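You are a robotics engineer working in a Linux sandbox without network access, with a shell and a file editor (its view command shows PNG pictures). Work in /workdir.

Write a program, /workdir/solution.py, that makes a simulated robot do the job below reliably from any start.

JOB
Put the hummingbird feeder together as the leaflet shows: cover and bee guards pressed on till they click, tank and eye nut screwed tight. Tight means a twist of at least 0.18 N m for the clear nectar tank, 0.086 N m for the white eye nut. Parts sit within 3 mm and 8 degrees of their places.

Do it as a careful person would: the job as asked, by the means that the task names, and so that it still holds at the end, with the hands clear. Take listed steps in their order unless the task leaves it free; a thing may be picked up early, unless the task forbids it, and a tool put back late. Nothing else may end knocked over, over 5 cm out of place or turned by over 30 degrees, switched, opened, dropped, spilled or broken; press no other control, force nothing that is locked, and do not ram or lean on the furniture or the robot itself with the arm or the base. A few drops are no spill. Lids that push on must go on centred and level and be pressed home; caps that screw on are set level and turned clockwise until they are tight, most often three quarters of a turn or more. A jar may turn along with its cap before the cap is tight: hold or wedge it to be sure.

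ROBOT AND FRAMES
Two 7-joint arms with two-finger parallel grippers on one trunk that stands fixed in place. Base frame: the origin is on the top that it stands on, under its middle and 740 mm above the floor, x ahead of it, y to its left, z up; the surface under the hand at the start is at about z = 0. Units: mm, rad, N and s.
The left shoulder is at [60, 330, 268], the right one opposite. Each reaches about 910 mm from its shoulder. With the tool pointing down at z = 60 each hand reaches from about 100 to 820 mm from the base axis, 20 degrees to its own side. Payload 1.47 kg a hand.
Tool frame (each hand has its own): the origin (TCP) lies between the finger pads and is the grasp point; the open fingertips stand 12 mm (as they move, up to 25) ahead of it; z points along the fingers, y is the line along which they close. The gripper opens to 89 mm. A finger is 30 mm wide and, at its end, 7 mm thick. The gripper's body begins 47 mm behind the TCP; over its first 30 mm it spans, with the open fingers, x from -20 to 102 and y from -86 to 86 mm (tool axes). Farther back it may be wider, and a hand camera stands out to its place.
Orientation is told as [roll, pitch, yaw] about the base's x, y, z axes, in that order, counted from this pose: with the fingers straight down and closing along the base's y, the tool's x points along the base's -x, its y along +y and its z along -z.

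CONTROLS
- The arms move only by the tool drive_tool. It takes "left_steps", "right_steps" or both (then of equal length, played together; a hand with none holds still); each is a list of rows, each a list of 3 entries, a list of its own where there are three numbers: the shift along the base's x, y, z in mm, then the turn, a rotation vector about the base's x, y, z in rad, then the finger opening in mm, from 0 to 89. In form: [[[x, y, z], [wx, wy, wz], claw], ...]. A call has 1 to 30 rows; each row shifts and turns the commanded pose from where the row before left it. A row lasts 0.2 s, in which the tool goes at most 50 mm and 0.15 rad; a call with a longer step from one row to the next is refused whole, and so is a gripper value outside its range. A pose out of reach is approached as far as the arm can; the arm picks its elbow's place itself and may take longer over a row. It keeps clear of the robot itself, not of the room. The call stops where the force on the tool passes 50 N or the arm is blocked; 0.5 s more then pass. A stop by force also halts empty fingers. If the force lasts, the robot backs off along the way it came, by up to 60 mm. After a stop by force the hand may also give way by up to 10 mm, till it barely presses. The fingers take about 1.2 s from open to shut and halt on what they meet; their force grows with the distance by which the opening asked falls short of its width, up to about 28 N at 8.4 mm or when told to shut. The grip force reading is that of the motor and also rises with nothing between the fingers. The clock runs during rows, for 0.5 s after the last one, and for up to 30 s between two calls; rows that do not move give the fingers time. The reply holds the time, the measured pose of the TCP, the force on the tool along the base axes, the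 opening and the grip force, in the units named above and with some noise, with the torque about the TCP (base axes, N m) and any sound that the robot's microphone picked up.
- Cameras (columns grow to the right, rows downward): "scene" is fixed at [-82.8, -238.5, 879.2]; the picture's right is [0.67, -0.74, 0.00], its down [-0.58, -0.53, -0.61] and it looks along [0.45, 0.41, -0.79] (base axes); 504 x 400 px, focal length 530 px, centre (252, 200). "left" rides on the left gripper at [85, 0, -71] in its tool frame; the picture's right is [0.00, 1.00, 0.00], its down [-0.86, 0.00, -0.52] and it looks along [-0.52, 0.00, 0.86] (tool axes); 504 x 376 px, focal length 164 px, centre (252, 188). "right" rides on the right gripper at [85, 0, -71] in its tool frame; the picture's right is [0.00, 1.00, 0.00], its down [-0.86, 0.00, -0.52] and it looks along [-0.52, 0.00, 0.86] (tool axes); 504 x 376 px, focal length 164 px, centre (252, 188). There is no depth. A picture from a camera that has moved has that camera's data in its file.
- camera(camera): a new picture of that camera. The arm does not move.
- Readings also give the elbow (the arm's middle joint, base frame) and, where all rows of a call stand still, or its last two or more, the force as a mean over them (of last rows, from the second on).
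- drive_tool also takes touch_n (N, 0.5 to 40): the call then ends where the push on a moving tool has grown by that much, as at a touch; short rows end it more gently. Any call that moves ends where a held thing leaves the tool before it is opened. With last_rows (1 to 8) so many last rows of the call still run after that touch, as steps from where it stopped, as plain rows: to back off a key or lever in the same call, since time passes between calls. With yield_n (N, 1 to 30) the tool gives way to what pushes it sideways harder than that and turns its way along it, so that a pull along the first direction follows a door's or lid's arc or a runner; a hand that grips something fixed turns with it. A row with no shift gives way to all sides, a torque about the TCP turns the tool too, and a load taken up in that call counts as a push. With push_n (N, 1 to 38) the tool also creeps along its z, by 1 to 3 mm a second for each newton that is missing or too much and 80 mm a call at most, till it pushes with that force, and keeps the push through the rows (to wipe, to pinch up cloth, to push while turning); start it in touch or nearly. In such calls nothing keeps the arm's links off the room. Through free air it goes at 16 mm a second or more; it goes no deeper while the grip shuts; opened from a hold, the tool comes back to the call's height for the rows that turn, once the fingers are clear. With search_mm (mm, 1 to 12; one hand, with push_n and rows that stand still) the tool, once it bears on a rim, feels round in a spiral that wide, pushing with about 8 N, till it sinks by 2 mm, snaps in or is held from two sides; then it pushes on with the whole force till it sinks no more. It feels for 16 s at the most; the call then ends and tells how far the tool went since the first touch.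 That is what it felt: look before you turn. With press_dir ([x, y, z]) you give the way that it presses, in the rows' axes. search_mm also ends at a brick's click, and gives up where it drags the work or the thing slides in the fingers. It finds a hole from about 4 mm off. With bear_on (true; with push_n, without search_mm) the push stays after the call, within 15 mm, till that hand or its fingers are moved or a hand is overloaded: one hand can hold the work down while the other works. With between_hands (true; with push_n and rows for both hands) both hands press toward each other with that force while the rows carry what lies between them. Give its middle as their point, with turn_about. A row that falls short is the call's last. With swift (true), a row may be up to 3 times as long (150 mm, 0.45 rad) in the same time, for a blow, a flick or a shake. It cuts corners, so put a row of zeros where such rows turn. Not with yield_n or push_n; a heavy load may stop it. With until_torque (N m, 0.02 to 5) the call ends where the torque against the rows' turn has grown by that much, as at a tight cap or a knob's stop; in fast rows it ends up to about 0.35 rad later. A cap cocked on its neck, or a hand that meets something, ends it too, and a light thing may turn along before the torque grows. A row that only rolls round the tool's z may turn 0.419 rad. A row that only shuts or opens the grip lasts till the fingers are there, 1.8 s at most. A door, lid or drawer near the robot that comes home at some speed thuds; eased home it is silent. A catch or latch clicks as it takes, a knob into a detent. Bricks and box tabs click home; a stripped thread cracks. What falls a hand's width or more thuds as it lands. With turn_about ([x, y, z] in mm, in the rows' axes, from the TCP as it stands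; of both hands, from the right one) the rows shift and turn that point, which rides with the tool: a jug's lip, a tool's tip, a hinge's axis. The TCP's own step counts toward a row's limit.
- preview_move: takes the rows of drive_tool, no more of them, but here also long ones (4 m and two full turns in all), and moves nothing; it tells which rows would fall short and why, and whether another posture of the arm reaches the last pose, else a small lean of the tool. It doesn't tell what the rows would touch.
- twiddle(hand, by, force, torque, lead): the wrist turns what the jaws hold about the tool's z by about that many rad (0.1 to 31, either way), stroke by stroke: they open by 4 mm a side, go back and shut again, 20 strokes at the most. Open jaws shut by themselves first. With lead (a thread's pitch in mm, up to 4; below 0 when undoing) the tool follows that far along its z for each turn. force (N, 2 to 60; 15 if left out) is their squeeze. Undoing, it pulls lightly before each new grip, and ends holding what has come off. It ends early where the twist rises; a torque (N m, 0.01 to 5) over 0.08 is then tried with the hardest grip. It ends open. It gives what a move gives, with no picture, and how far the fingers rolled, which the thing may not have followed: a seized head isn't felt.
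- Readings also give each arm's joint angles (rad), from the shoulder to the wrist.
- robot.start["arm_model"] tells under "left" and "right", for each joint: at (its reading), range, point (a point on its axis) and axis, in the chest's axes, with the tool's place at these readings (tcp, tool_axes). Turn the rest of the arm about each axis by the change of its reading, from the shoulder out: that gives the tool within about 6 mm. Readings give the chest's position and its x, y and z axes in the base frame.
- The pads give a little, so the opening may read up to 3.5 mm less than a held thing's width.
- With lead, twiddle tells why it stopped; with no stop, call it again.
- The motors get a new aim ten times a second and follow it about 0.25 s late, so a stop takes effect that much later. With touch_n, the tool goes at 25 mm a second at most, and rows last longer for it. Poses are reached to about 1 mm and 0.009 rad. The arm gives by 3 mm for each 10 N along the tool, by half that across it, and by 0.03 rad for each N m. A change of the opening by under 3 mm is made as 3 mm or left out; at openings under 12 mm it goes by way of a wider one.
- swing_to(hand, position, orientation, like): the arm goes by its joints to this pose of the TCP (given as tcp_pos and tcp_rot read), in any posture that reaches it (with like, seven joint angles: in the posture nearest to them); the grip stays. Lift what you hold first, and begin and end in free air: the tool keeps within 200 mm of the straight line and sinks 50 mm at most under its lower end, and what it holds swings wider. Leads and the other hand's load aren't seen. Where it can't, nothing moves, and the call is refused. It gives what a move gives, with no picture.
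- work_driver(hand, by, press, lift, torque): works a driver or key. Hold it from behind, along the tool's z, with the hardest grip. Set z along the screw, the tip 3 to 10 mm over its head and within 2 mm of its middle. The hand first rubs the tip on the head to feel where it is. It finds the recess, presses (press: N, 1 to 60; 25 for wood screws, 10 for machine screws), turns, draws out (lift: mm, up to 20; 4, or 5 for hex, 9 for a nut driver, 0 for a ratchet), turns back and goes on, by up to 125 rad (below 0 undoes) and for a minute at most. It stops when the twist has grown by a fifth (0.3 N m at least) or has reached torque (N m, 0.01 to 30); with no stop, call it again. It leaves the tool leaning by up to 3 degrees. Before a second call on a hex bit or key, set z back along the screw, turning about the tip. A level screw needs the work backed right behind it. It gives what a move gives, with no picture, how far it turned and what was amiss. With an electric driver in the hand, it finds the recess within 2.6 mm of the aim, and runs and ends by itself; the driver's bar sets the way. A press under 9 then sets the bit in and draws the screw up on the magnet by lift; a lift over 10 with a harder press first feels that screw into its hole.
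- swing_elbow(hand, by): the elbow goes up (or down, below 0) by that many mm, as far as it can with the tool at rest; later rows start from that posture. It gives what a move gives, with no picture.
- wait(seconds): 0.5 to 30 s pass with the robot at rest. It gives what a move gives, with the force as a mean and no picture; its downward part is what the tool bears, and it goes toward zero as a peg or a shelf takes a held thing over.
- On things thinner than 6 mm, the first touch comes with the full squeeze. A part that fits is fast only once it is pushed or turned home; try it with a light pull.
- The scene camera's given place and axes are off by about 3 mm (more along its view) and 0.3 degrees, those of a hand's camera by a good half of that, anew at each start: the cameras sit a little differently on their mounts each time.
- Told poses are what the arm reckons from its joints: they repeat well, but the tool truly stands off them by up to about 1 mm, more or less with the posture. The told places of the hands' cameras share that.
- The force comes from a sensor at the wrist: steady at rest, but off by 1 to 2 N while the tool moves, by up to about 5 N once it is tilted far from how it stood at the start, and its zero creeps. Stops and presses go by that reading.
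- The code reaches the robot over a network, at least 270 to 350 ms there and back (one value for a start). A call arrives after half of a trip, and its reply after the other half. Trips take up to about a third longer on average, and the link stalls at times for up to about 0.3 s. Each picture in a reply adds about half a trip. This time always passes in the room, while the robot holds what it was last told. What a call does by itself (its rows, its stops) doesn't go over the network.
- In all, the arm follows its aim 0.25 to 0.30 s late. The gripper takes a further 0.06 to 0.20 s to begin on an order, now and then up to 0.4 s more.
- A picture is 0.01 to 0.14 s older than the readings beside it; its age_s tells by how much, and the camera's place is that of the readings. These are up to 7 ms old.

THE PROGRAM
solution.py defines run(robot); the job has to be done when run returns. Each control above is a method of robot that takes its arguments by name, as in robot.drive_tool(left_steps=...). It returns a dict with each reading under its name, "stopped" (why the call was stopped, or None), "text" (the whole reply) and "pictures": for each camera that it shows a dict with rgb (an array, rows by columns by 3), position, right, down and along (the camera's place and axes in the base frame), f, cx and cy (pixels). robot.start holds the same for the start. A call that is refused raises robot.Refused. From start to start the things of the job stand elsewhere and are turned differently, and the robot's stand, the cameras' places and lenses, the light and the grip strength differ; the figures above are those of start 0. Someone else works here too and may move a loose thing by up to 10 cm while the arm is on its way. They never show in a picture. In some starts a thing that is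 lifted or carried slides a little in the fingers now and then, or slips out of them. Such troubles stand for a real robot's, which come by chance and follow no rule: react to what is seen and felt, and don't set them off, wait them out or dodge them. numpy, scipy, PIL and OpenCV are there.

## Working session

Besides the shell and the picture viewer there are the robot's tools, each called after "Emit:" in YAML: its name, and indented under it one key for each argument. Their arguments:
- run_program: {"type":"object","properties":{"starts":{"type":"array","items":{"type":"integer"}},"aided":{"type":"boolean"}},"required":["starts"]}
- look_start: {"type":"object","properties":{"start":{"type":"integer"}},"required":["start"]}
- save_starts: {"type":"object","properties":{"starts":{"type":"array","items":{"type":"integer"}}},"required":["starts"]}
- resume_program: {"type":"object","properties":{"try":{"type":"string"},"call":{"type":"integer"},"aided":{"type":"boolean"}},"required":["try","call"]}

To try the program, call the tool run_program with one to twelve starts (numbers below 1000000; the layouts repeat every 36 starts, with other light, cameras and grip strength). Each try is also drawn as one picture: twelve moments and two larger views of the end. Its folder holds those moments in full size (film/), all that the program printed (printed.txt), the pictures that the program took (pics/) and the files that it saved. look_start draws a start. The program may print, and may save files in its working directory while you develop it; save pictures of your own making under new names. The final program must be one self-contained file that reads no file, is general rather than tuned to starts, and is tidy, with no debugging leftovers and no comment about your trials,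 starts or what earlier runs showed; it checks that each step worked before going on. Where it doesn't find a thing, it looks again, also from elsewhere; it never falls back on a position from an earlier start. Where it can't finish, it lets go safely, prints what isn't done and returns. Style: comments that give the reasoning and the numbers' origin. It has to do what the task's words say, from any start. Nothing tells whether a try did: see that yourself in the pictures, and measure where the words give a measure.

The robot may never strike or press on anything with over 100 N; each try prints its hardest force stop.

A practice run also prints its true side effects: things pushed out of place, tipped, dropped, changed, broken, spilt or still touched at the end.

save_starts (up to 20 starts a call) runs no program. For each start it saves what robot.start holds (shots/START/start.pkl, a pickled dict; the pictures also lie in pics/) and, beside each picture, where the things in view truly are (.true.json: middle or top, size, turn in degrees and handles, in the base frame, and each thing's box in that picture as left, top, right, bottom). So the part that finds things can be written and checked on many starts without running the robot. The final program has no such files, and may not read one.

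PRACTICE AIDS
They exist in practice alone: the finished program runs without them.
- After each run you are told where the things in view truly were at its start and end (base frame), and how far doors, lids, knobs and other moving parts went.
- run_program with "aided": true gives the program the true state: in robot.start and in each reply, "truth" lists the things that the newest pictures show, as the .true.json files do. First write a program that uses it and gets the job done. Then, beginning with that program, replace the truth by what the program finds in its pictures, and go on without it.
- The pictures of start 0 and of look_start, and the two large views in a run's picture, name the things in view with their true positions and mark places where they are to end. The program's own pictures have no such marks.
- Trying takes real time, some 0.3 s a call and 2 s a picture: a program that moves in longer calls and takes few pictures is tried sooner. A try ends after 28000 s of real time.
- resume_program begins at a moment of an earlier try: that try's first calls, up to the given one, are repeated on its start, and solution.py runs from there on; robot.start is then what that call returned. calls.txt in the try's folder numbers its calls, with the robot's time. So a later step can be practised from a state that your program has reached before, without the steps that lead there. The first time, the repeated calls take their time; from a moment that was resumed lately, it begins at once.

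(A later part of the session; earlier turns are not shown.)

```bash
cd /workdir && ls && wc -l src/* && cat dev/ed.py && cat src/80_job.py
```

```text
__pycache__
dev
final.py
mk.sh
mont.py
pics
runs
shots
solution.py
src
src_c5
start0
v
    13 src/00_head.txt
   195 src/10_geom.py
   201 src/20_parts.py
   225 src/30_robot.py
   387 src/40_vision.py
   289 src/45_scene.py
   104 src/50_rig.py
   464 src/60_plan.py
   172 src/70_move.py
   249 src/75_look.py
   739 src/80_job.py
     7 src/90_run.py
  3045 total
def sub(p,old,new,cnt=1):
    s=open(p).read(); assert old in s,(p,old); open(p,'w').write(s.replace(old,new,cnt))
def between(p,a,b,new):
    s=open(p).read(); i=s.index(a); j=s.index(b,i) if b else len(s); open(p,'w').write(s[:i]+new+s[j:])
G,PA,RO,V,SC,RI,P,M,L,J=('/workdir/src/'+n+'.py' for n in '10_geom 20_parts 30_robot 40_vision 45_scene 50_rig 60_plan 70_move 75_look 80_job'.split())


# ======================================================================================
# The job
# ======================================================================================

class Step:
    """One picture of the leaflet. seats: the part's poses on the cover. entry, lean: see Seat.
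    proud: a part that first bears higher than this over its seat has missed the hole.
    press: the most (N) that it is pressed with in the grip to make it click.
    torque (N m), pitch: how tight it has to be screwed, and on what thread."""

    def __init__(self, kind, seats, entry, proud=3.5, lean=25 * DEG,
                 press=0, torque=0.0, pitch=0.0):
        self.kind, self.seats, self.entry, self.proud, self.lean = kind, seats, entry, proud, lean
        self.press, self.torque, self.pitch = press, torque, pitch


def four_seats(radius, z):
    return [spin(EZ, k * PI / 2) @ pose((radius, 0, z)) for k in range(4)]


# Heights are those at which the parts come to rest. Both threads are 9 mm long.
STEPS = [Step(COVER, [np.eye(4)], 10, 6, lean=40 * DEG, press=48),
         Step(PERCH, four_seats(SOCKET_AT, DECK), 13, lean=32 * DEG),
         Step(FLOWER, four_seats(TUBE_AT, DECK), 20),
         Step(GUARD, four_seats(TUBE_AT, DECK + 11.2), 9, press=22),
         Step(TANK, [pose(DECK * EZ)], 20, 12.5, torque=0.18, pitch=4.0),
         Step(HAT, [pose((DECK + TANK_TOP - 14) * EZ)], 61),
         Step(MOAT, [pose((DECK + TANK_TOP + 16) * EZ)], 33),
         Step(NUT, [pose((DECK + TANK_TOP + 38) * EZ)], 12, 12.5, torque=0.086, pitch=1.5)]
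THREAD = 9.0

# The finished feeder's outline from above, perches included.
FOOTPRINT = np.concatenate([COVER.cloud] + [apply(S, PERCH.cloud) for S in STEPS[1].seats])[:, :2]
FOOTPRINT = FOOTPRINT[np.linalg.norm(FOOTPRINT, axis=1) > 64]
FOOTPRINT = FOOTPRINT[np.unique(np.round(FOOTPRINT / 3), axis=0, return_index=True)[1]]


def beside_feeder(thing, X):
    """How far, seen from above, a thing lies from the finished feeder with its cover at X."""
    cloud = apply(inv(X) @ thing.X, thing.kind.cloud)[:, :2]
    return float(cKDTree(FOOTPRINT).query(cloud)[0].min())


def distance_to(thing, point):
    return box_distances(thing.kind.box, apply(inv(thing.X), point[None]))[0, 0]


def attempt(work, *arguments):
    """Whatever goes wrong in a piece of work, be it a refused call, leaves room for a new try."""
    try:
        work(*arguments)
    except Exception as trouble:
        print(f"Trouble: {trouble}.")


class Builder(Watcher):
    """Puts the feeder together."""

    def __init__(self, robot):
        super().__init__(robot)
        self.barred = []        # tool poses at which a grip has failed
        self.detours = 0        # how often the next part has been set down on its way
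        self.yaw = 0.0          # that the cover is to get
        self.doubts = []        # what is fitted but not as it should be
        self.held_back = np.zeros(3)        # the sum of the shifts made under the present push

    # ---- What to do next -------------------------------------------------------------

    def base(self):
        """The basin, with or without its cover."""
        return self.feeder or self.find(BASIN)[0]

    def cover_pose(self):
        if self.feeder is not None:
            return self.feeder.X
        return pose(self.base().X[:3, 3] + COVER_SEAT * EZ, rot(EZ * self.yaw))

    def find(self, kind):
        """The loose parts of a kind, the best seen first; looks the table over if none is known."""
        for turn in (0.0, 0.35, -0.35):
            if self.scene.loose(kind):
                break
            self.survey(turn)
        if not self.scene.loose(kind):
            raise Trouble(f"no {kind.name} is to be found")
        return sorted(self.scene.loose(kind), key=lambda t: -t.rating)

    def free_seats(self, step):
        if step.kind is COVER:
            return [] if self.feeder else step.seats
        taken = [t.seat for t in self.feeder_parts() if t.kind is step.kind]
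        return [S for S in step.seats if all(norm((S - T)[:3, 3]) > 10 for T in taken)]

    def seats(self, step):
        X = self.cover_pose()
        return [Seat(step.kind, X @ S, step.entry, step.lean, step.torque > 0)
                for S in self.free_seats(step)]

    def strain(self, hand, points):
        """By how much places lie outside the ring in which an arm works most freely."""
        radius = np.linalg.norm((points - self.rig.arms[hand].shoulder)[..., :2], axis=-1)
        return np.maximum(np.abs(radius - 450) - 100, 0)

    def fitters(self):
        """The hand that reaches the feeder best, and the other if it does nearly as well."""
        strains = {hand: self.strain(hand, self.base().middle) for hand in HANDS}
        hands = sorted(HANDS, key=strains.get)
        return hands[:1 + int(strains[hands[1]] < strains[hands[0]] + 50)]

    def clearance(self, places, without):
        """How far places lie from the things and from the room kept round feeder and feet."""
        free = np.linalg.norm((places - self.base().middle)[:, :2], axis=1) - 130
        for thing in self.scene.things:
            if thing is not without:
                local = apply(inv(thing.X), places)
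                free = np.minimum(free, box_distances(thing.kind.box, local)[0])
        for foot in [arm.shoulder for arm in self.rig.arms.values()] + [np.zeros(3)]:
            free = np.minimum(free, np.linalg.norm((places - foot)[:, :2], axis=1) - 200)
        return free

    def spots(self, kind, hand, count, without=None):
        """Free places on the table that both this hand and the feeder's nearer hand reach."""
        scene, feeder = self.scene, self.base().middle
        x, y = np.meshgrid(np.arange(100, 800, 20.0), np.arange(-800, 800, 20.0))
        places = np.c_[x.ravel(), y.ravel(), np.zeros(x.size)]
        size = kind.radius if kind is not TANK else 30
        free = self.clearance(places, without)
        strain = self.strain(hand, places) + self.strain(self.fitters()[0], places)
        cost = (np.maximum(size + 90 - free, 0) + 0.5 * strain
                + 0.05 * np.linalg.norm(places - feeder, axis=1))
        out = []
        for margin, k in itertools.product((70, 25), np.argsort(cost)):     # from the table's edge
            if len(out) == count:
                break
            if (free[k] > size + 12 and scene.on_table(places[k], size + margin)
                    and all(norm(places[k] - p) > 70 for p in out)):
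                out.append(places[k])
        return out

    def plan(self, thing, goals_for, hands=HANDS, sides=24):
        """The cheapest plan of either hand; goals_for(hand) gives the goals."""
        best = None
        for hand in hands:
            goals = goals_for(hand)
            planner = Planner(self.room(hand, thing), hand, thing.kind)
            plan = goals and planner.plan(thing.X, goals, self.barred, sides)
            if plan:
                plan.cost += 0.2 * (hand in self.aside) + 0.3 * (hand not in self.calibrated)
                best = plan if best is None or plan.cost < best.cost else best
        return best

    def plan_aside(self, thing, hands=HANDS):
        """A plan to a free place, lying as it is best fitted from, or else a step toward that."""
        kind, best = thing.kind, None
        now = kind.lie_of(thing.X)[0]
        lies = sorted(range(len(kind.lies)),
                      key=lambda k: (k > 0, k == now, -kind.lies[k] @ kind.lies[0]))
        for count, sides in ((3, 24), (10, 96)):        # in a tight corner a few degrees matter
            for k in lies:
                def goals_for(hand):
                    return [Spot(kind, kind.lies[k], xy)
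                            for xy in self.spots(kind, hand, count, thing)]

                plan = self.plan(thing, goals_for, hands, sides)
                if plan:
                    # Taking it once more will cost about 3.5. A mere change of place is no use
                    # twice in a row.
                    plan.cost += (k > 0) * (3.5 + (k == now) * (20 if self.detours % 2 else 6))
                    best = plan if best is None or plan.cost < best.cost else best
                if best and best.cost < 6:
                    return best
            if best:
                break
        return best

    def plan_for(self, thing, step, hands=HANDS):
        """Straight to a seat, unless that is awkward and setting the part down first is not."""
        direct = None
        if step:        # where setting it down hasn't brought it to a fitter, either hand will do
            for some in [self.fitters(), HANDS][:1 + thing.moved]:
                some = [hand for hand in some if hand in hands]
                direct = direct or self.plan(thing, lambda _: self.seats(step), some)
        if direct and direct.cost < 3 + self.tries:
            return direct
        aside = self.plan_aside(thing, hands)
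        return aside if not direct or (aside and aside.cost + 1 < direct.cost) else direct

    # ---- Taking and letting go -------------------------------------------------------

    def fetch(self, kind, step, only=None):
        """Takes a part of that kind, for the step's seats if it can be, else for a free place.
        Gives the plan; None if the only part that was wanted has gone."""
        thing, looked = only, {}
        for _ in range(8):
            if thing in self.scene.things and (thing is only or thing in looked):
                things = [thing]
            elif only is not None:
                return None
            else:       # those nearest to the feeder would be in the way later
                things = self.find(kind)[:kind.count]
                things.sort(key=lambda t: norm(t.middle - self.base().middle))
            # The hand that has just looked at it has the first say.
            plans = ((t, (looked.get(t) in HANDS and self.plan_for(t, step, [looked[t]]))
                      or self.plan_for(t, step)) for t in things)
            thing, plan = next(((t, p) for t, p in plans if p), (things[0], None))
            self.note("plan", kind.name, thing.X, plan)
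            if plan is None:
                if looked.get(thing) == "afresh":
                    return self.fetch_neighbour(thing, step)
                # Its pose may be mistaken, and the grips that failed may have done so for that.
                looked[thing], thing.range, self.barred = "afresh", np.inf, []
                self.look_round(thing.middle)
            elif isinstance(plan.goal, Seat) and plan.hand not in self.calibrated:
                self.calibrate(plan.hand, self.base())
            elif looked.get(thing) == plan.hand:
                self.take(thing, plan)
                return plan
            else:
                before = thing.middle
                self.inspect(plan.hand, thing, plan.pick)
                looked[thing] = plan.hand if norm(thing.middle - before) < 25 else None
        raise Trouble(f"the {kind.name} could not be taken")

    def fetch_neighbour(self, thing, step):
        """Where the hand can't get at a part, it clears away the nearest other one."""
        near = [t for kind in PARTS[1:] for t in self.scene.loose(kind)
                if t is not thing and distance_to(t, thing.middle) < 130]
        near.sort(key=lambda t: distance_to(t, thing.middle))
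        neighbour = step and next((t for t in near if self.plan_aside(t)), None)
        return self.fetch(neighbour.kind, None, neighbour) if neighbour else self.push_out(thing)

    def pushes(self, thing):
        """The ways to push a part toward open table, best first: hand, tool pose, shift."""
        planners = [Planner(self.room(hand, thing), hand, thing.kind) for hand in HANDS]
        room, ways = planners[0].room, np.array([level(k * PI / 12) for k in range(24)])
        least = min(room.gap(thing.X, thing.kind.box), 3) - 1
        ways = ways[np.argsort(-self.clearance(thing.middle + 70 * ways, thing))]
        for way in [*(70 * ways), *(25 * ways)]:
            path = (shifted(thing.X, way * k / 5) for k in range(1, 6))
            if (self.scene.on_table(thing.middle + way, thing.kind.radius + 15)
                    and all(room.gap(X, thing.kind.box) > least for X in path)):
                found = [(cost, p.hand, T) for p in planners
                         for cost, T in itertools.islice(p.pushes(thing.X, way), 2)]
                for _, hand, T in sorted(found, key=lambda push: push[0])[:2]:
                    yield hand, T, way

    def push_out(self, thing):
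        """Where no grip reaches a part, the shut fingers slide it out to where one does."""
        rig = self.rig
        for hand, T, way in itertools.islice(self.pushes(thing), 8):
            rig.fingers(hand, 0)
            if (self.visit(hand, backed(T, 30))
                    and rig.in_reach(hand, rig.rows(hand, [T, shifted(T, way)]))):
                rig.settle_at(hand, backed(T, 30))
                if not rig.drive(hand, [T], mm=4, touch_n=4):
                    rig.drive(hand, [shifted(T, way)], mm=4, touch_n=5)
                    rig.play(hand, rig.slide(hand, -5 * unit(way), 1))
                rig.drive(hand, [backed(rig.tool(hand), 30)], mm=10)
                self.note("PUSH", thing.kind.name, hand, T, way)
                thing.range = np.inf
                return self.look_round(thing.middle + 0.7 * way)
        raise Trouble(f"there is no way to take the {thing.kind.name}")

    def stand_off(self, kind, G, width):
        """How far back along its fingers the hand is free of a part that it holds at G."""
        nearest = apply(inv(G), kind.hull)[:, 2].min()
        return float(np.clip(tip_z(open_for(width)) - nearest + 6, 12, 45))

    def take(self, thing, plan):
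        rig, hand, kind = self.rig, plan.hand, thing.kind
        rig.fingers(hand, open_for(plan.width))
        before = backed(plan.pick, self.stand_off(kind, plan.G, plan.width))
        if not (self.visit(hand, before)
                and rig.in_reach(hand, rig.rows(hand, [plan.pick, plan.lifted]))):
            self.barred.append(plan.pick)
            raise Trouble(f"the {hand} hand can't get at the {kind.name}")
< truncated lines 312-474 >
..."DRAW", short)
                rig.drive(load.hand, [T], mm=3, touch_n=8)

    def slide_in(self, step, T):
        """Lowers the load into its seat, feeling for the hole if it bears on the rim."""
        rig, hand = self.rig, self.load.hand

        def is_in():
            return rig.tool(hand)[2, 3] - T[2, 3] <= step.proud or self.clicked()

        if not self.lower(T, 10, 7):
            return False
        self.note("touch", step.kind.name, (rig.tool(hand) - T)[:3, 3])
        if rig.tool(hand)[2, 3] > T[2, 3] + step.entry + 1.5:
            self.load.slid = True       # that is higher than any rim, so it is held otherwise
            return False
        # On a chamfer a steady push is enough, and unlike the search it doesn't drag the feeder.
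        for search in ({}, {"search_mm": 3}):
            if not is_in():
                rig.stand(hand, 5, push_n=9, press_dir=[0, 0, -1], **search)
                self.note("after push", search, (rig.tool(hand) - T)[:3, 3])
        if not is_in():     # it may have found the hole and be jammed in it
            rig.drive(hand, [shifted(rig.tool(hand), 4 * EZ)])
            return self.lower(T, 10, 7) and is_in()
        return True

    def caught(self):
        """Pulls lightly: a load that has caught brings the feeder's weight (1.8 N and more) with
        it, and is then set down again."""
        rig, load = self.rig, self.load
        rig.play(load.hand, rig.slide(load.hand, 7 * EZ, 3) + rig.still(load.hand, 3))
        extra = load.weight - rig.read(load.hand, "contact_force")[2]
        self.note("pull", extra)
        if extra > 0.9:
            rig.play(load.hand, rig.slide(load.hand, -6 * EZ, 4))
        return extra > 0.9

    def last_heard(self):
        """A push fit snaps or clicks as it takes, and pops when it comes apart."""
        return (["nothing"] + re.findall("snap|click|pop", " ".join(self.rig.sounds)))[-1]

    def clicked(self):
        return self.last_heard() in ("snap", "click")

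    def hold_back(self, hand, start):
        """Under load the arm creeps outward and would drag the feeder; this shift undoes that.
        The arm gives by 0.15 mm for each newton across the tool."""
        off = start - self.rig.tool(hand)[:3, 3] + 0.15 * self.rig.read(hand, "contact_force")
        shift = np.clip(off, -2, 2) * (1, 1, 0)
        self.held_back = self.held_back + shift
        return shift

    def relieve(self, hand):
        """Takes the push off, and those shifts with it, or the hand would spring on letting go."""
        rig, shift, self.held_back = self.rig, -self.held_back, np.zeros(3)
        if rig.read(hand, "contact_force")[2] > 5:
            rig.play(hand, rig.slide(hand, shift, 6), push_n=3, press_dir=[0, 0, -1])

    def press(self, hand, most):
        """Pushes harder and harder till the click is heard. Past the 38 N that push_n goes to,
        each mm that the arm is told to sink adds 2.2 N."""
        rig, start = self.rig, self.rig.tool(hand)[:3, 3]
        for push in (15, 22, 28, 33, 38, 42, 45, 48):
            if self.clicked() or push > most:
                break
            back = self.hold_back(hand, start)
            if push <= 38:
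                rig.play(hand, rig.slide(hand, back, 5), push_n=push, press_dir=[0, 0, -1])
            else:
                sink = np.clip((push - rig.read(hand, "contact_force")[2]) / 2.2, 0, 2.5)
                rig.play(hand, rig.slide(hand, back - sink * EZ, 2) + rig.still(hand, 2))
            self.note("press", push, rig.tool(hand)[:3, 3] - start, rig.read(hand, "contact_force"), rig.sounds)
        self.relieve(hand)

    def press_on_top(self, hand, thing):
        """The pads can't push as hard as the shut fingertips can."""
        rig, at = self.rig, self.rig.tool(hand)
        top = apply(thing.X, (0, 0, thing.kind.hull[:, 2].max()))
        T = turned(at, align(at[:3, 2], -EZ), at[:3, 3])
        T[:3, 3] = top + (tip_z(0) + 12) * EZ
        self.rise(hand, T[2, 3])
        rig.fingers(hand, 0)
        rig.drive(hand, [T])
        rig.settle_at(hand, T)
        if rig.drive(hand, [shifted(T, -20 * EZ)], mm=1.5, touch_n=5):      # else it isn't there
            self.press(hand, 48)
        rig.play(hand, rig.slide(hand, 20 * EZ, 3))

    def roll(self, hand):
        return self.rig.arms[hand].polar(self.rig.tool(hand), self.rig.joints(hand))[3]

    def turn(self, hand, angle, row, shift=np.zeros(3), **options):
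        """Turns the tool clockwise in rows of that many rad; gives the reason if it was stopped."""
        count = math.ceil(abs(angle) / row)
        rows = [[(shift / count).tolist(), [0, 0, -angle / count], 0]] * count
        return self.rig.play(hand, rows, **options)

    def screw(self, step, T):
        """Turns the load clockwise, stroke by stroke, till it is tight; T: the tool's pose then.
        False: it has not caught the thread, or has jammed and been turned back."""
        rig, hand = self.rig, self.load.hand
        start, zeros = rig.tool(hand)[:3, 3], [rig.twist(hand)]
        length = 2 * PI * THREAD / step.pitch
        total, best = 0.0, 0.0
        for _ in range(30):
            if self.roll(hand) < -2.1 or not self.holds():
                if len(zeros) == 1 and not (self.holds() and self.caught()):
                    return False
                place = np.r_[start[:2], max(start[2] - total / length * THREAD, T[2, 3])]
                zeros.append(self.regrip(place))
            before, zero = self.roll(hand), np.mean(zeros[-4:])
            # With so light a push the feeder turns along before harm is done.
            stopped = self.turn(hand, before + 2.5, 0.2, push_n=7, until_torque=0.6 * step.torque)
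            twist = rig.twist(hand) - zero
            self.note("twist", twist, total + before - self.roll(hand), stopped is not None, rig.tool(hand)[:3, 3], rig.read(hand, "contact_force"))
            if stopped or twist > 0.6 * step.torque or total > 1.3 * length:
                best = max(best, self.tighten(hand, step.torque, zero))
            total += before - self.roll(hand)
            # One stroke makes a third of the thread at the most; what holds so soon is jammed.
            if best > step.torque and len(zeros) == 1 and start[2] > T[2, 3] + THREAD / 2:
                self.turn(hand, -total - 0.3, 0.1)
                return False
            if best > 1.5 * step.torque or total > 1.8 * length:
                break
        print(f"The {step.kind.name} is screwed on with {best:.2f} N m.")
        if best < 1.1 * step.torque:
            self.doubts.append(f"the {step.kind.name} is not tight ({best:.2f} N m)")
        return True

    def tighten(self, hand, torque, zero):
        """Short turns, up to 1.5 times the twist asked for; gives the most that was reached.
        The feeder is held by its friction on the table, 10 to 15 mm times the push. A hard push
        on its top can lever the cover off, so the push grows only when the twist doesn't."""
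        rig, start = self.rig, self.rig.tool(hand)[:3, 3]
        best, push = 0.0, 90 * torque
        for count in range(24):
            if best > 1.5 * torque or self.roll(hand) < -2.6 or (count > 6 and best < 0.6 * torque):
                break
            self.turn(hand, 0.06, 0.015, self.hold_back(hand, start), push_n=min(push, 36))
            twist = rig.twist(hand) - zero
            self.note("tighten", twist, push, rig.tool(hand)[:3, 3] - start, rig.read(hand, "contact_force"))
            if 0.6 * torque < twist < best + 0.15 * torque:
                push += 12 * torque
            best = max(best, twist)
        self.relieve(hand)
        return best

    def regrip(self, place):
        """Lets go, winds the wrist back and grips again there; gives the torque sensor's zero."""
        rig, load, hand = self.rig, self.load, self.load.hand
        at, angle = rig.tool(hand), PI if load.kind.fold else 1.45 * PI
        at = turned(at, align(at[:3, 2], -EZ), at[:3, 3])
        again = pose(place, rot(angle * EZ) @ at[:3, :3])
        # The fingers have to clear the nut's eye, and the palm the tank's stem.
        rig.asked[hand] = open_for(max(load.width, 29))
        up = [shifted(turned(at, a * EZ, at[:3, 3]), 8 * EZ) for a in (0, angle / 2, angle)]
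        rig.play(hand, rig.still(hand, 1) + rig.rows(hand, up[:1])
                 + rig.rows(hand, up[1:], rad=0.4, start=up[0])
                 + rig.rows(hand, [again], start=up[-1]))
        rig.settle_at(hand, again, 1.0)
        zero = rig.twist(hand)
        rig.fingers(hand, 0)
        if not self.holds():
            self.lost = self.let_go().middle
            raise Trouble(f"the new grip on the {load.kind.name} failed")
        return zero

    def on_thread(self, step):
        """The part of a step that has been left standing on its thread, if any."""
        seat = self.cover_pose() @ step.seats[0]
        return next((t for t in self.scene.loose(step.kind) if step.torque and t.X[2, 2] > 0.98
                     and norm((t.X - seat)[:2, 3]) < 30 and abs((t.X - seat)[2, 3]) < 15), None)

    def go_on_screwing(self, step, thing):
        """Grips such a part where it stands, without lifting it."""
        hand = self.fitters()[0]
        self.measure_base(hand, None, apply(thing.X, thing.kind.hull)[:, 2].max() + 60)
        self.inspect(hand, thing)
        plan = self.on_thread(step) and self.plan(thing, lambda _: self.seats(step), [hand])
        if plan:
            plan.lifted = plan.pick
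            self.take(thing, plan)
            self.rig.sounds.clear()
            self.load.weight = 0.0
            if not self.make_fast(step, plan.rest):
                self.put_down()

    def check_seat(self, hand, step, thing, place):
        """Looks whether the part is in its seat; if not, it is looked for like a fallen one."""
        scene, kind = self.scene, step.kind
        if kind is COVER:
            scene.things.remove(self.base())
            thing.kind, thing.X, self.feeder = BOWL, upright(thing.X, COVER_SEAT), thing
        else:
            thing.seat, thing.X = place, self.feeder.X @ place
        top = max(apply(t.X, t.kind.hull)[:, 2].max() for t in self.feeder_parts())
        pictures = self.measure_base(hand, self.rig.tool(hand), top + 55)
        if kind is not COVER:
            others = [t for t in scene.things if t is not thing]
            spread = (2, 2, 4, 0.1, 0.1, 0.2)
            found = fit(kind, thing.X, pictures, spread, (4, 2, 1.5), others=others)[1]
            overlap = scene.overlap(thing, pictures, 2)
            self.note("seated", kind.name, found, overlap)
            if found < 0.5 and overlap < 0.3 and not (step.press or step.torque):
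                scene.things.remove(thing)
                self.lost = thing.middle
                raise Trouble(f"the {kind.name} is not in its seat")
        self.tries, self.detours, self.barred = 0, 0, []
        self.check_perches(hand, pictures)

    def make_room(self, width, kinds=PARTS):
        """Moves away the parts that are within that width of where the feeder will be. Before
        the cover is on, it is first given the turn that keeps the feeder clearest of all else."""
        for _ in range(6):
            base = self.base()
            things = [t for t in self.scene.things
                      if t is not base and t.seat is None and t.kind is not COVER]
            if self.feeder is None:
                def crowding(yaw):
                    X = pose(base.X[:3, 3], rot(EZ * yaw))
                    return sum((1 if t.kind in PARTS else 3) * max(25 - beside_feeder(t, X), 0) ** 2
                               for t in things)
                self.yaw = min(np.arange(0, 90, 5) * DEG, key=crowding)
            close = [t for t in things if t.kind in kinds and not t.moved
                     and beside_feeder(t, self.cover_pose()) < width]
            if not close:
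                return
            plan = self.fetch(close[0].kind, None, close[0])
            if plan:
                self.put_down(plan)

    def advance(self, step):
        """One try at bringing one part of the step nearer to its seat."""
        if TANK in self.scene.missing():        # standing, it is tall enough to be in the arms' way
            self.find(TANK)
        if self.on_thread(step):
            return self.go_on_screwing(step, self.on_thread(step))
        if self.detours == 3:       # something may be in the hand's way at the seat
            self.detours += 1
            self.make_room(35)
        elif step.kind in (COVER, PERCH) and self.tries < 3:
            self.make_room(10 if step.kind is COVER else 5)
        elif step.kind is TANK and self.tries < 3:
            self.make_room(50, [HAT])       # tightening may swing the perches over it
            self.make_room(75, [MOAT, NUT])     # the fitted hat will keep the hand that far off
        plan = self.fetch(step.kind, step)
        if plan and isinstance(plan.goal, Seat):
            self.fit_on(step, plan)
        elif plan:
            self.detours += 1
            self.put_down(plan)

    def recover(self):
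        """After trouble: looks where a part has fallen, and frees the hands."""
        rig, load = self.rig, self.load
        if load is not None and not self.holds():
            self.load, self.lost = None, rig.tool(load.hand)[:3, 3]
        if self.lost is not None:
            near, self.lost = self.lost, None
            self.look_round(near)
        if self.load is not None:
            self.put_down()

    def next_step(self):
        return next((step for step in STEPS if self.free_seats(step)), None)

    def go_on(self):
        if self.scene.table is None:
            self.prepare()
        self.recover()
        self.advance(self.next_step())

    def free_hands(self):
        """Sets down what is still held, right where it is if there is no better place."""
        rig = self.rig
        if self.load is not None:
            attempt(self.recover)
        if self.load is not None:
            at = rig.tool(self.load.hand)
            rig.drive(self.load.hand, [shifted(at, -at[2, 3] * EZ)], mm=5, touch_n=3)
            self.let_go()

    def build(self):
        """Gives up after 15 tries at one part, 100 in all (17 would do without a mishap or a
        detour), or when the arms have run into things thrice."""
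        for _ in range(100):
            if self.next_step() and self.tries < 15 and self.bumps < 3:
                self.tries += 1
                attempt(self.go_on)
        attempt(self.free_hands)
        for hand in HANDS:
            attempt(self.step_aside, hand)

    def undone(self):
        """What is still to be done, in words."""
        if self.feeder is None:
            return ["the cover is not on the basin, and nothing is fitted to it"]
        return self.doubts + [f"{len(self.free_seats(step))} x {step.kind.name} not fitted"
                              for step in STEPS if self.free_seats(step)]
```

```bash
cd /workdir && sed -n 308,480p src/80_job.py
```

```text
        return thing

    def lower(self, T, below, force):
        """Sinks till it bears with that force, at most so far below pose T; False if it doesn't."""
        rig, hand = self.rig, self.load.hand
        at = rig.tool(hand)
        end = shifted(at, (T[2, 3] - below - at[2, 3]) * EZ)
        stopped = rig.drive(hand, [end], mm=1.5, touch_n=force)
        if stopped and "force on the tool changed" not in stopped:
            raise Trouble(f"setting the {self.load.kind.name} down was stopped ({stopped})")
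        return bool(stopped)

    def bring_over(self, T, height):
        """Takes the load to that height over pose T. It may hang lower than is known, so the
        last 25 mm are felt; False if it bears on something there."""
        rig, hand, above = self.rig, self.load.hand, shifted(T, height * EZ)
        self.travel(hand, shifted(above, 25 * EZ))
        if rig.drive(hand, [above], mm=2, touch_n=4):
            self.note("EARLY TOUCH", (rig.tool(hand) - T)[:3, 3])
            self.load.slid = True
            return False
        rig.settle_at(hand, above)
        return True

    def rest_for(self, goals, like):
        """The best pose for the load at one of the goals; of equals, the one most like a pose."""
        load = self.load
        planner = Planner(self.room(load.hand), load.hand, load.kind, 0.0)
        rests = [planner.best_rest(goal, load.G, load.width, like=like) + (goal,) for goal in goals]
        return min(rests, key=lambda r: r[0], default=(np.inf, None, None))[1:]

    def free_rest(self):
        """Where the load can be left: lying as well as this grip allows, or else where it lay."""
        load, kind = self.load, self.load.kind
        places = self.spots(kind, load.hand, 8)
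        lies = sorted(kind.lies,
                      key=lambda d: Spot(kind, d, (0, 0)).lean(load.G) - (d is kind.lies[0]))
        back = [Seat(kind, load.origin, LIFT, twins=False)]
        for goals in [[Spot(kind, d, xy) for xy in places] for d in lies] + [back]:
            rest, goal = self.rest_for(goals, None)
            if rest is not None:
                return rest, goal
        raise Trouble(f"there is no place for the {kind.name}")

    def put_down(self, plan=None):
        """Sets the load down, once a look has shown that the place is still free."""
        load, kind = self.load, self.load.kind
        for again in range(3):
            rest, goal = self.free_rest() if again or plan is None else (plan.rest, plan.goal)
            near, T = apply(rest, kind.middle), rest @ load.G
            pictures = self.look(load.hand, near * (1, 1, 0), 20, T[2, 3] + 60, T)
            self.scene.update(pictures, near, 150)
            rest, goal = self.rest_for([goal], rest)
            if rest is not None and (isinstance(goal, Seat)
                                     or self.room(load.hand).gap(rest, kind.box) > 5):
                drop = apply(rest, kind.hull)[:, 2].min()
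                if self.bring_over(rest @ load.G, goal.entry + 15 * load.astray):
                    self.lower(rest @ load.G, 0 if drop > 0.2 else 5, 3)
                return self.let_go()
        raise Trouble(f"the {kind.name} could not be set down")

    # ---- Fitting ---------------------------------------------------------------------

    def measure_base(self, hand, like, height):
        """Looks at the feeder from that TCP height, and follows it if it has been moved."""
        for _ in range(3):
            base = self.base()
            mark = self.landmark() or base
            near = mark.middle
            pictures = self.look(hand, near, mark.kind.radius, height - near[2], like,
                                 self.feeder_parts() + [base])
            if self.feeder is None:
                self.scene.update(pictures, near, 200, base)
                found = bool(self.scene.loose(BASIN))
            else:
                found = self.measure_feeder(pictures)
                if found:
                    self.scene.update(pictures, self.feeder.middle, 170)
            if found and norm((self.base().middle - near)[:2]) < 25:
                return pictures
        raise Trouble("the feeder is not to be found")

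    def fit_on(self, step, plan):
        """Takes the load to its seat and makes it fast; where it won't go in, puts it down."""
        rig, load, hand, rest = self.rig, self.load, plan.hand, plan.rest
        for _ in range(3):
            before, T = self.cover_pose(), rest @ load.G
            self.measure_base(hand, T, T[2, 3] + step.entry + 35)
            rest, _ = self.rest_for(self.seats(step), self.cover_pose() @ inv(before) @ rest)
            # A part that is to be screwed has to sit squarely on the tool's axis.
            if rest is None or (self.tries < 6 and (load.astray or (load.slid and step.torque))):
                break
            T = rest @ load.G
            if self.bring_over(T, step.entry + 6):
                rig.sounds.clear()
                load.weight = rig.read(hand, "contact_force")[2]
                if (self.slide_in(step, T) or self.caught()) and self.make_fast(step, rest):
                    return
            self.rise(hand, max(T[2, 3] + step.entry, rig.tool(hand)[2, 3]) + 10)
            if load.slid or step.torque:        # it may have been pushed askew in the fingers
                break
        self.put_down()

    def make_fast(self, step, rest):
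        """Screws or presses the load home, lets go and checks it; False: not on its thread."""
        hand, name = self.load.hand, step.kind.name
        if step.torque and not self.screw(step, rest @ self.load.G):
            return False
        self.press(hand, step.press)
        if step.kind is COVER and self.clicked():
            self.draw_from_leaflet()
        thing = self.let_go()
        # A pop while screwing is the cover's; a push down the feeder's axis clicks it on again.
        for _ in range(3):
            if ((step.kind is GUARD and not self.clicked())
                    or (step.torque and self.last_heard() == "pop")):
                self.press_on_top(hand, thing)
        if step.press and not self.clicked():
            raise Trouble(f"the {name} did not click")
        if self.last_heard() == "pop":
            self.doubts.append(f"something came unclicked when the {name} was fitted")
        self.check_seat(hand, step, thing, inv(self.cover_pose()) @ rest)
        return True

    def draw_from_leaflet(self):
        """The perches will reach out by 112 mm. So that they can't ride up the leaflet's slope
        when the feeder turns, the covered basin is slid out to 130 mm before its foot."""
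        rig, load, leaflet = self.rig, self.load, self.scene.leaflet
        at = rig.tool(load.hand)
        short = 0 if leaflet is None else 130 + (inv(leaflet) @ at @ inv(load.G))[0, 3]
        if short > 5:
            T = shifted(at, -short * leaflet[:3, 0])
            if self.room(load.hand, self.base()).hand_gap(T, load.width) > 3:
                self.note("DRAW", short)
                rig.drive(load.hand, [T], mm=3, touch_n=8)

    def slide_in(self, step, T):
        """Lowers the load into its seat, feeling for the hole if it bears on the rim."""
        rig, hand = self.rig, self.load.hand

        def is_in():
            return rig.tool(hand)[2, 3] - T[2, 3] <= step.proud or self.clicked()

        if not self.lower(T, 10, 7):
            return False
        self.note("touch", step.kind.name, (rig.tool(hand) - T)[:3, 3])
        if rig.tool(hand)[2, 3] > T[2, 3] + step.entry + 1.5:
            self.load.slid = True       # that is higher than any rim, so it is held otherwise
            return False
        # On a chamfer a steady push is enough, and unlike the search it doesn't drag the feeder.
        for search in ({}, {"search_mm": 3}):
            if not is_in():
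                rig.stand(hand, 5, push_n=9, press_dir=[0, 0, -1], **search)
                self.note("after push", search, (rig.tool(hand) - T)[:3, 3])
        if not is_in():     # it may have found the hole and be jammed in it
            rig.drive(hand, [shifted(rig.tool(hand), 4 * EZ)])
            return self.lower(T, 10, 7) and is_in()
        return True

    def caught(self):
        """Pulls lightly: a load that has caught brings the feeder's weight (1.8 N and more) with
        it, and is then set down again."""
        rig, load = self.rig, self.load
        rig.play(load.hand, rig.slide(load.hand, 7 * EZ, 3) + rig.still(load.hand, 3))
        extra = load.weight - rig.read(load.hand, "contact_force")[2]
        self.note("pull", extra)
        if extra > 0.9:
            rig.play(load.hand, rig.slide(load.hand, -6 * EZ, 4))
        return extra > 0.9

    def last_heard(self):
        """A push fit snaps or clicks as it takes, and pops when it comes apart."""
        return (["nothing"] + re.findall("snap|click|pop", " ".join(self.rig.sounds)))[-1]
```

```bash
cd /workdir && cat src/50_rig.py && cat src/00_head.txt src/90_run.py && grep -n "35" src/60_plan.py src/75_look.py src/45_scene.py | head -20; grep -n "SMALL" src/*
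```

```text
# ======================================================================================
# The robot's controls
# ======================================================================================

ROW_MM, ROW_RAD, ROWS = 48.0, 0.145, 30      # just under drive_tool's limits


class Rig:
    """Sends calls to the robot and keeps the newest readings."""

    def __init__(self, robot):
        self.robot, self.reply = robot, dict(robot.start)
        self.arms = {hand: Arm(robot.start, hand) for hand in HANDS}
        self.mounts = {hand: np.zeros(6) for hand in HANDS}
        self.asked = {hand: float(robot.start[hand + "_opening"]) for hand in HANDS}
        self.sounds = []

    def call(self, control, **arguments):
        self.reply.update(getattr(self.robot, control)(**arguments))
        self.sounds += re.findall(r"heard: (.*)", self.reply["text"])
        return self.reply

    def read(self, hand, name):
        return np.array(self.reply[hand + "_" + name], float)

    def tool(self, hand):
        return pose(self.read(hand, "tcp_pos"),
                    Rotation.from_euler("xyz", self.read(hand, "tcp_rot")).as_matrix() @ DOWN)

    def joints(self, hand):
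        return self.read(hand, "joint angles")

    def opening(self, hand):
        return float(self.read(hand, "opening"))

    def shapes(self, hand=None):
        """The robot as balls, without the hand that looks."""
        return np.concatenate(
            [MAST] + [with_cables(arm.balls(self.joints(h)))[(LINK_OF < 5) | (h != hand)]
                      for h, arm in self.arms.items()])

    def picture(self, hand, shot=None):
        shot = shot or self.call("camera", camera=hand)["pictures"][hand]
        return Picture(shot, self.shapes(hand), self.tool(hand), self.opening(hand),
                       self.mounts[hand])

    def rows(self, hand, poses, mm=ROW_MM, rad=ROW_RAD, start=None):
        """The rows that lead through the poses, from start or else from the measured pose."""
        out, at = [], self.tool(hand) if start is None else start
        for T in poses:
            shift, turn = T[:3, 3] - at[:3, 3], rotvec(T[:3, :3] @ at[:3, :3].T)
            n = max(1, math.ceil(norm(shift) / mm), math.ceil(norm(turn) / rad))
            out += [[(shift / n).tolist(), (turn / n).tolist(), self.asked[hand]]] * n
            at = T
        return out

    def slide(self, hand, by, count):
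        return [[(np.asarray(by, float) / count).tolist(), [0, 0, 0], self.asked[hand]]
                for _ in range(count)]

    def still(self, hand, count):
        return self.slide(hand, (0, 0, 0), count)

    def in_reach(self, hand, rows):
        try:
            return "fall short" not in self.call("preview_move", **{hand + "_steps": rows})["text"]
        except self.robot.Refused:
            return False

    def play(self, hand, rows, **options):
        """Runs rows; gives the reason if they were stopped."""
        for first in range(0, len(rows), ROWS):
            stopped = self.call("drive_tool", **{hand + "_steps": rows[first:first + ROWS]},
                                **options)["stopped"]
            if stopped:
                return stopped
        return None

    def drive(self, hand, poses, mm=ROW_MM, rad=ROW_RAD, **options):
        return self.play(hand, self.rows(hand, poses, mm, rad), **options)

    def stand(self, hand, count, **options):
        return self.play(hand, self.still(hand, count), **options)

    def fingers(self, hand, opening):
        self.asked[hand] = float(np.clip(opening, 0, 89))
        self.stand(hand, 1)

    def settle_at(self, hand, T, within=0.45):
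        """A move ends up to 1 mm off, by chance; it is repeated till it ends nearer."""
        for _ in range(4):
            at = self.tool(hand)
            off = (at - T)[:3, 3]
            if norm(off[:2]) < within and abs(off[2]) < 1.2 and norm(rotvec(inv(T) @ at)) < 0.015:
                return
            self.drive(hand, [T])

    def twist(self, hand):
        """The torque about the vertical on the resting tool: the mean of the last reading and a
        new one, each good to 0.01 N m."""
        last = self.read(hand, "ft_torque")[2]
        return float(last + self.call("wait", seconds=0.5)[hand + "_ft_torque"][2]) / 2
"""Puts the hummingbird feeder together in the leaflet's order: cover, perches, flowers, bee
guards, tank, rain hat, ant moat, eye nut.

The hand cameras chart the table, and models of the parts are fitted to the pictures. Each part
is measured again from close by just before it is taken, and again in the hand. One that lies the
wrong way, or out of reach of the hand at the feeder, is first set down better. Holes are found by
touch, clicks by ear, and the twist of the screwed parts is read from the wrist's sensor. After
each part a look checks its seat; what has slipped, fallen or been moved is looked for anew.

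The parts' and the robot's sizes were measured in pictures. Costs only rank the choices: about
1 for an easy grasp, 3.5 for taking a part once more.
"""



def run(robot):
    builder = Builder(robot)
    builder.build()
    undone = builder.undone()
    print("Not done: " + "; ".join(undone) + "." if undone else "The feeder is put together.")
src/60_plan.py:301:        kind, small = self.kind, self.kind.radius < 35
src/75_look.py:107:            if load is not None and load.kind.radius > 35:     # a wide load hides what is under it
src/45_scene.py:11:SMALL = 35.0                                # a part within this radius may lie propped up
src/45_scene.py:12:TABLE_MIDDLE = np.array([350.0, 0, 0])      # of what the two arms reach
src/45_scene.py:68:            low, high = np.array([-350.0, -250]), np.array([450.0, 250])
src/45_scene.py:238:        mask = chart.of(lambda p: p.share(colour) * (1 - p.silhouette(known, 2))) > 0.35
src/45_scene.py:11:SMALL = 35.0                                # a part within this radius may lie propped up
src/45_scene.py:137:        if kind.radius < SMALL:     # it may lean on the bar, but can't reach into it or the table
src/45_scene.py:166:        if (kind.radius < SMALL and len(views) > 1 and norm(views[0].eye - near) < CLOSE
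```

```bash
cd /workdir && grep -h "pull" runs/05[0-6]_start*/notes.txt | head -80; ls runs | tail -15; cat dev/tk.py
```

```text
#204 356s pull -0.40
#216 377s pull -0.60
#232 400s pull -0.40
#722 1281s pull 1.50
#895 1643s pull 2.50
#594 915s pull 1.40
#752 1274s pull 2.70
#576 925s pull 1.30
#763 1354s pull 2.60
#123 250s pull 0.30
#581 972s pull 2.00
#812 1447s pull 2.20
#689 1155s pull 1.90
#836 1508s pull 2.90
#324 522s pull -0.70
#337 543s pull -0.50
#351 564s pull -0.30
#707 1118s pull 1.80
#856 1453s pull 3.00
#703 1266s pull 1.80
#857 1625s pull 2.50
#578 965s pull 1.80
#733 1283s pull 2.90
#596 993s pull 1.80
#856 1518s pull 3.00
#614 1067s pull 2.30
#851 1574s pull 2.70
#572 959s pull -0.20
#649 1191s pull -0.20
#665 1230s pull -0.10
#705 1302s pull -0.20
#719 1337s pull -0.40
#735 1375s pull 0.20
#772 1448s pull 0.00
#788 1483s pull 0.00
#802 1513s pull 0.10
#842 1584s pull 0.00
#855 1616s pull -0.10
#867 1647s pull 0.10
#905 1716s pull 0.30
#918 1746s pull -0.30
#930 1776s pull 0.30
#966 1841s pull 0.20
#982 1874s pull -0.10
#997 1904s pull 0.20
#1038 1972s pull -0.10
#1051 2007s pull 0.20
#1067 2047s pull 0.10
#1107 2119s pull 0.30
#1121 2149s pull 0.30
#1134 2179s pull 0.20
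#1173 2242s pull 0.00
#1189 2274s pull 0.40
#1205 2308s pull 0.10
#1242 2374s pull 0.50
#1255 2404s pull 0.20
#1271 2436s pull 0.00
#1312 2507s pull 0.00
#1328 2543s pull -0.10
#1341 2577s pull 0.20
#1385 2654s pull -0.10
#1400 2688s pull 0.20
#1413 2723s pull 0.10
#1454 2798s pull 0.10
#1467 2834s pull 0.10
#1480 2867s pull 0.20
#1528 2944s pull 0.60
#1541 2972s pull 0.10
#1554 2999s pull 0.70
#1598 3067s pull -0.10
#1611 3097s pull 0.40
#1627 3132s pull 0.70
#568 873s pull 1.70
#724 1215s pull 2.50
045_start61
045_start62
045_start63
055_start63
055_start64
055_start65
055_start66
055_start67
055_start90
056_start126
056_start68
056_start69
056_start71
056_start72
056_start73
import glob,re,sys
for f in sorted(glob.glob('/workdir/runs/0[3-9]*/notes.txt')):
    L=open(f).read().split('\n'); out=[]; on=False; tw=[]
    for l in L:
        if '=====' in l: on=' tank ' in l
        if not on: continue
        b=l.split('s ',1)[1] if 's ' in l else l
        if b.startswith('inspect tank'): out.append('\n    I tilt '+re.search(r'tilt (\S+)',b)[1])
        elif b.startswith('held tank'):
            v=[float(x) for x in re.findall(r'-?\d+\.\d*',b)]; out.append(f'H[x{v[0]:+.1f} z{v[2]:+.1f} rx{v[3]:+.1f} ry{v[4]:+.1f} m{v[6]:.1f} {v[7]:.2f}/{v[8]:.2f}]')
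        elif b.startswith('touch tank'): out.append('T'+re.findall(r'-?\d+\.\d*',b)[2])
        elif b.startswith('after push'): out.append('P'+re.findall(r'-?\d+\.\d*',b)[2])
        elif b.startswith('pull'): out.append('pull'+b.split()[1])
        elif b.startswith('twist'): out.append('t'+b.split()[2])
        elif b.startswith('seated tank'): out.append('S'+b[11:])
        elif b.startswith('SLIP') or b.startswith('TROUBLE'): out.append(b)
    if out: print(f.split('/')[-2],' '.join(out).split('\n')[-1])
```

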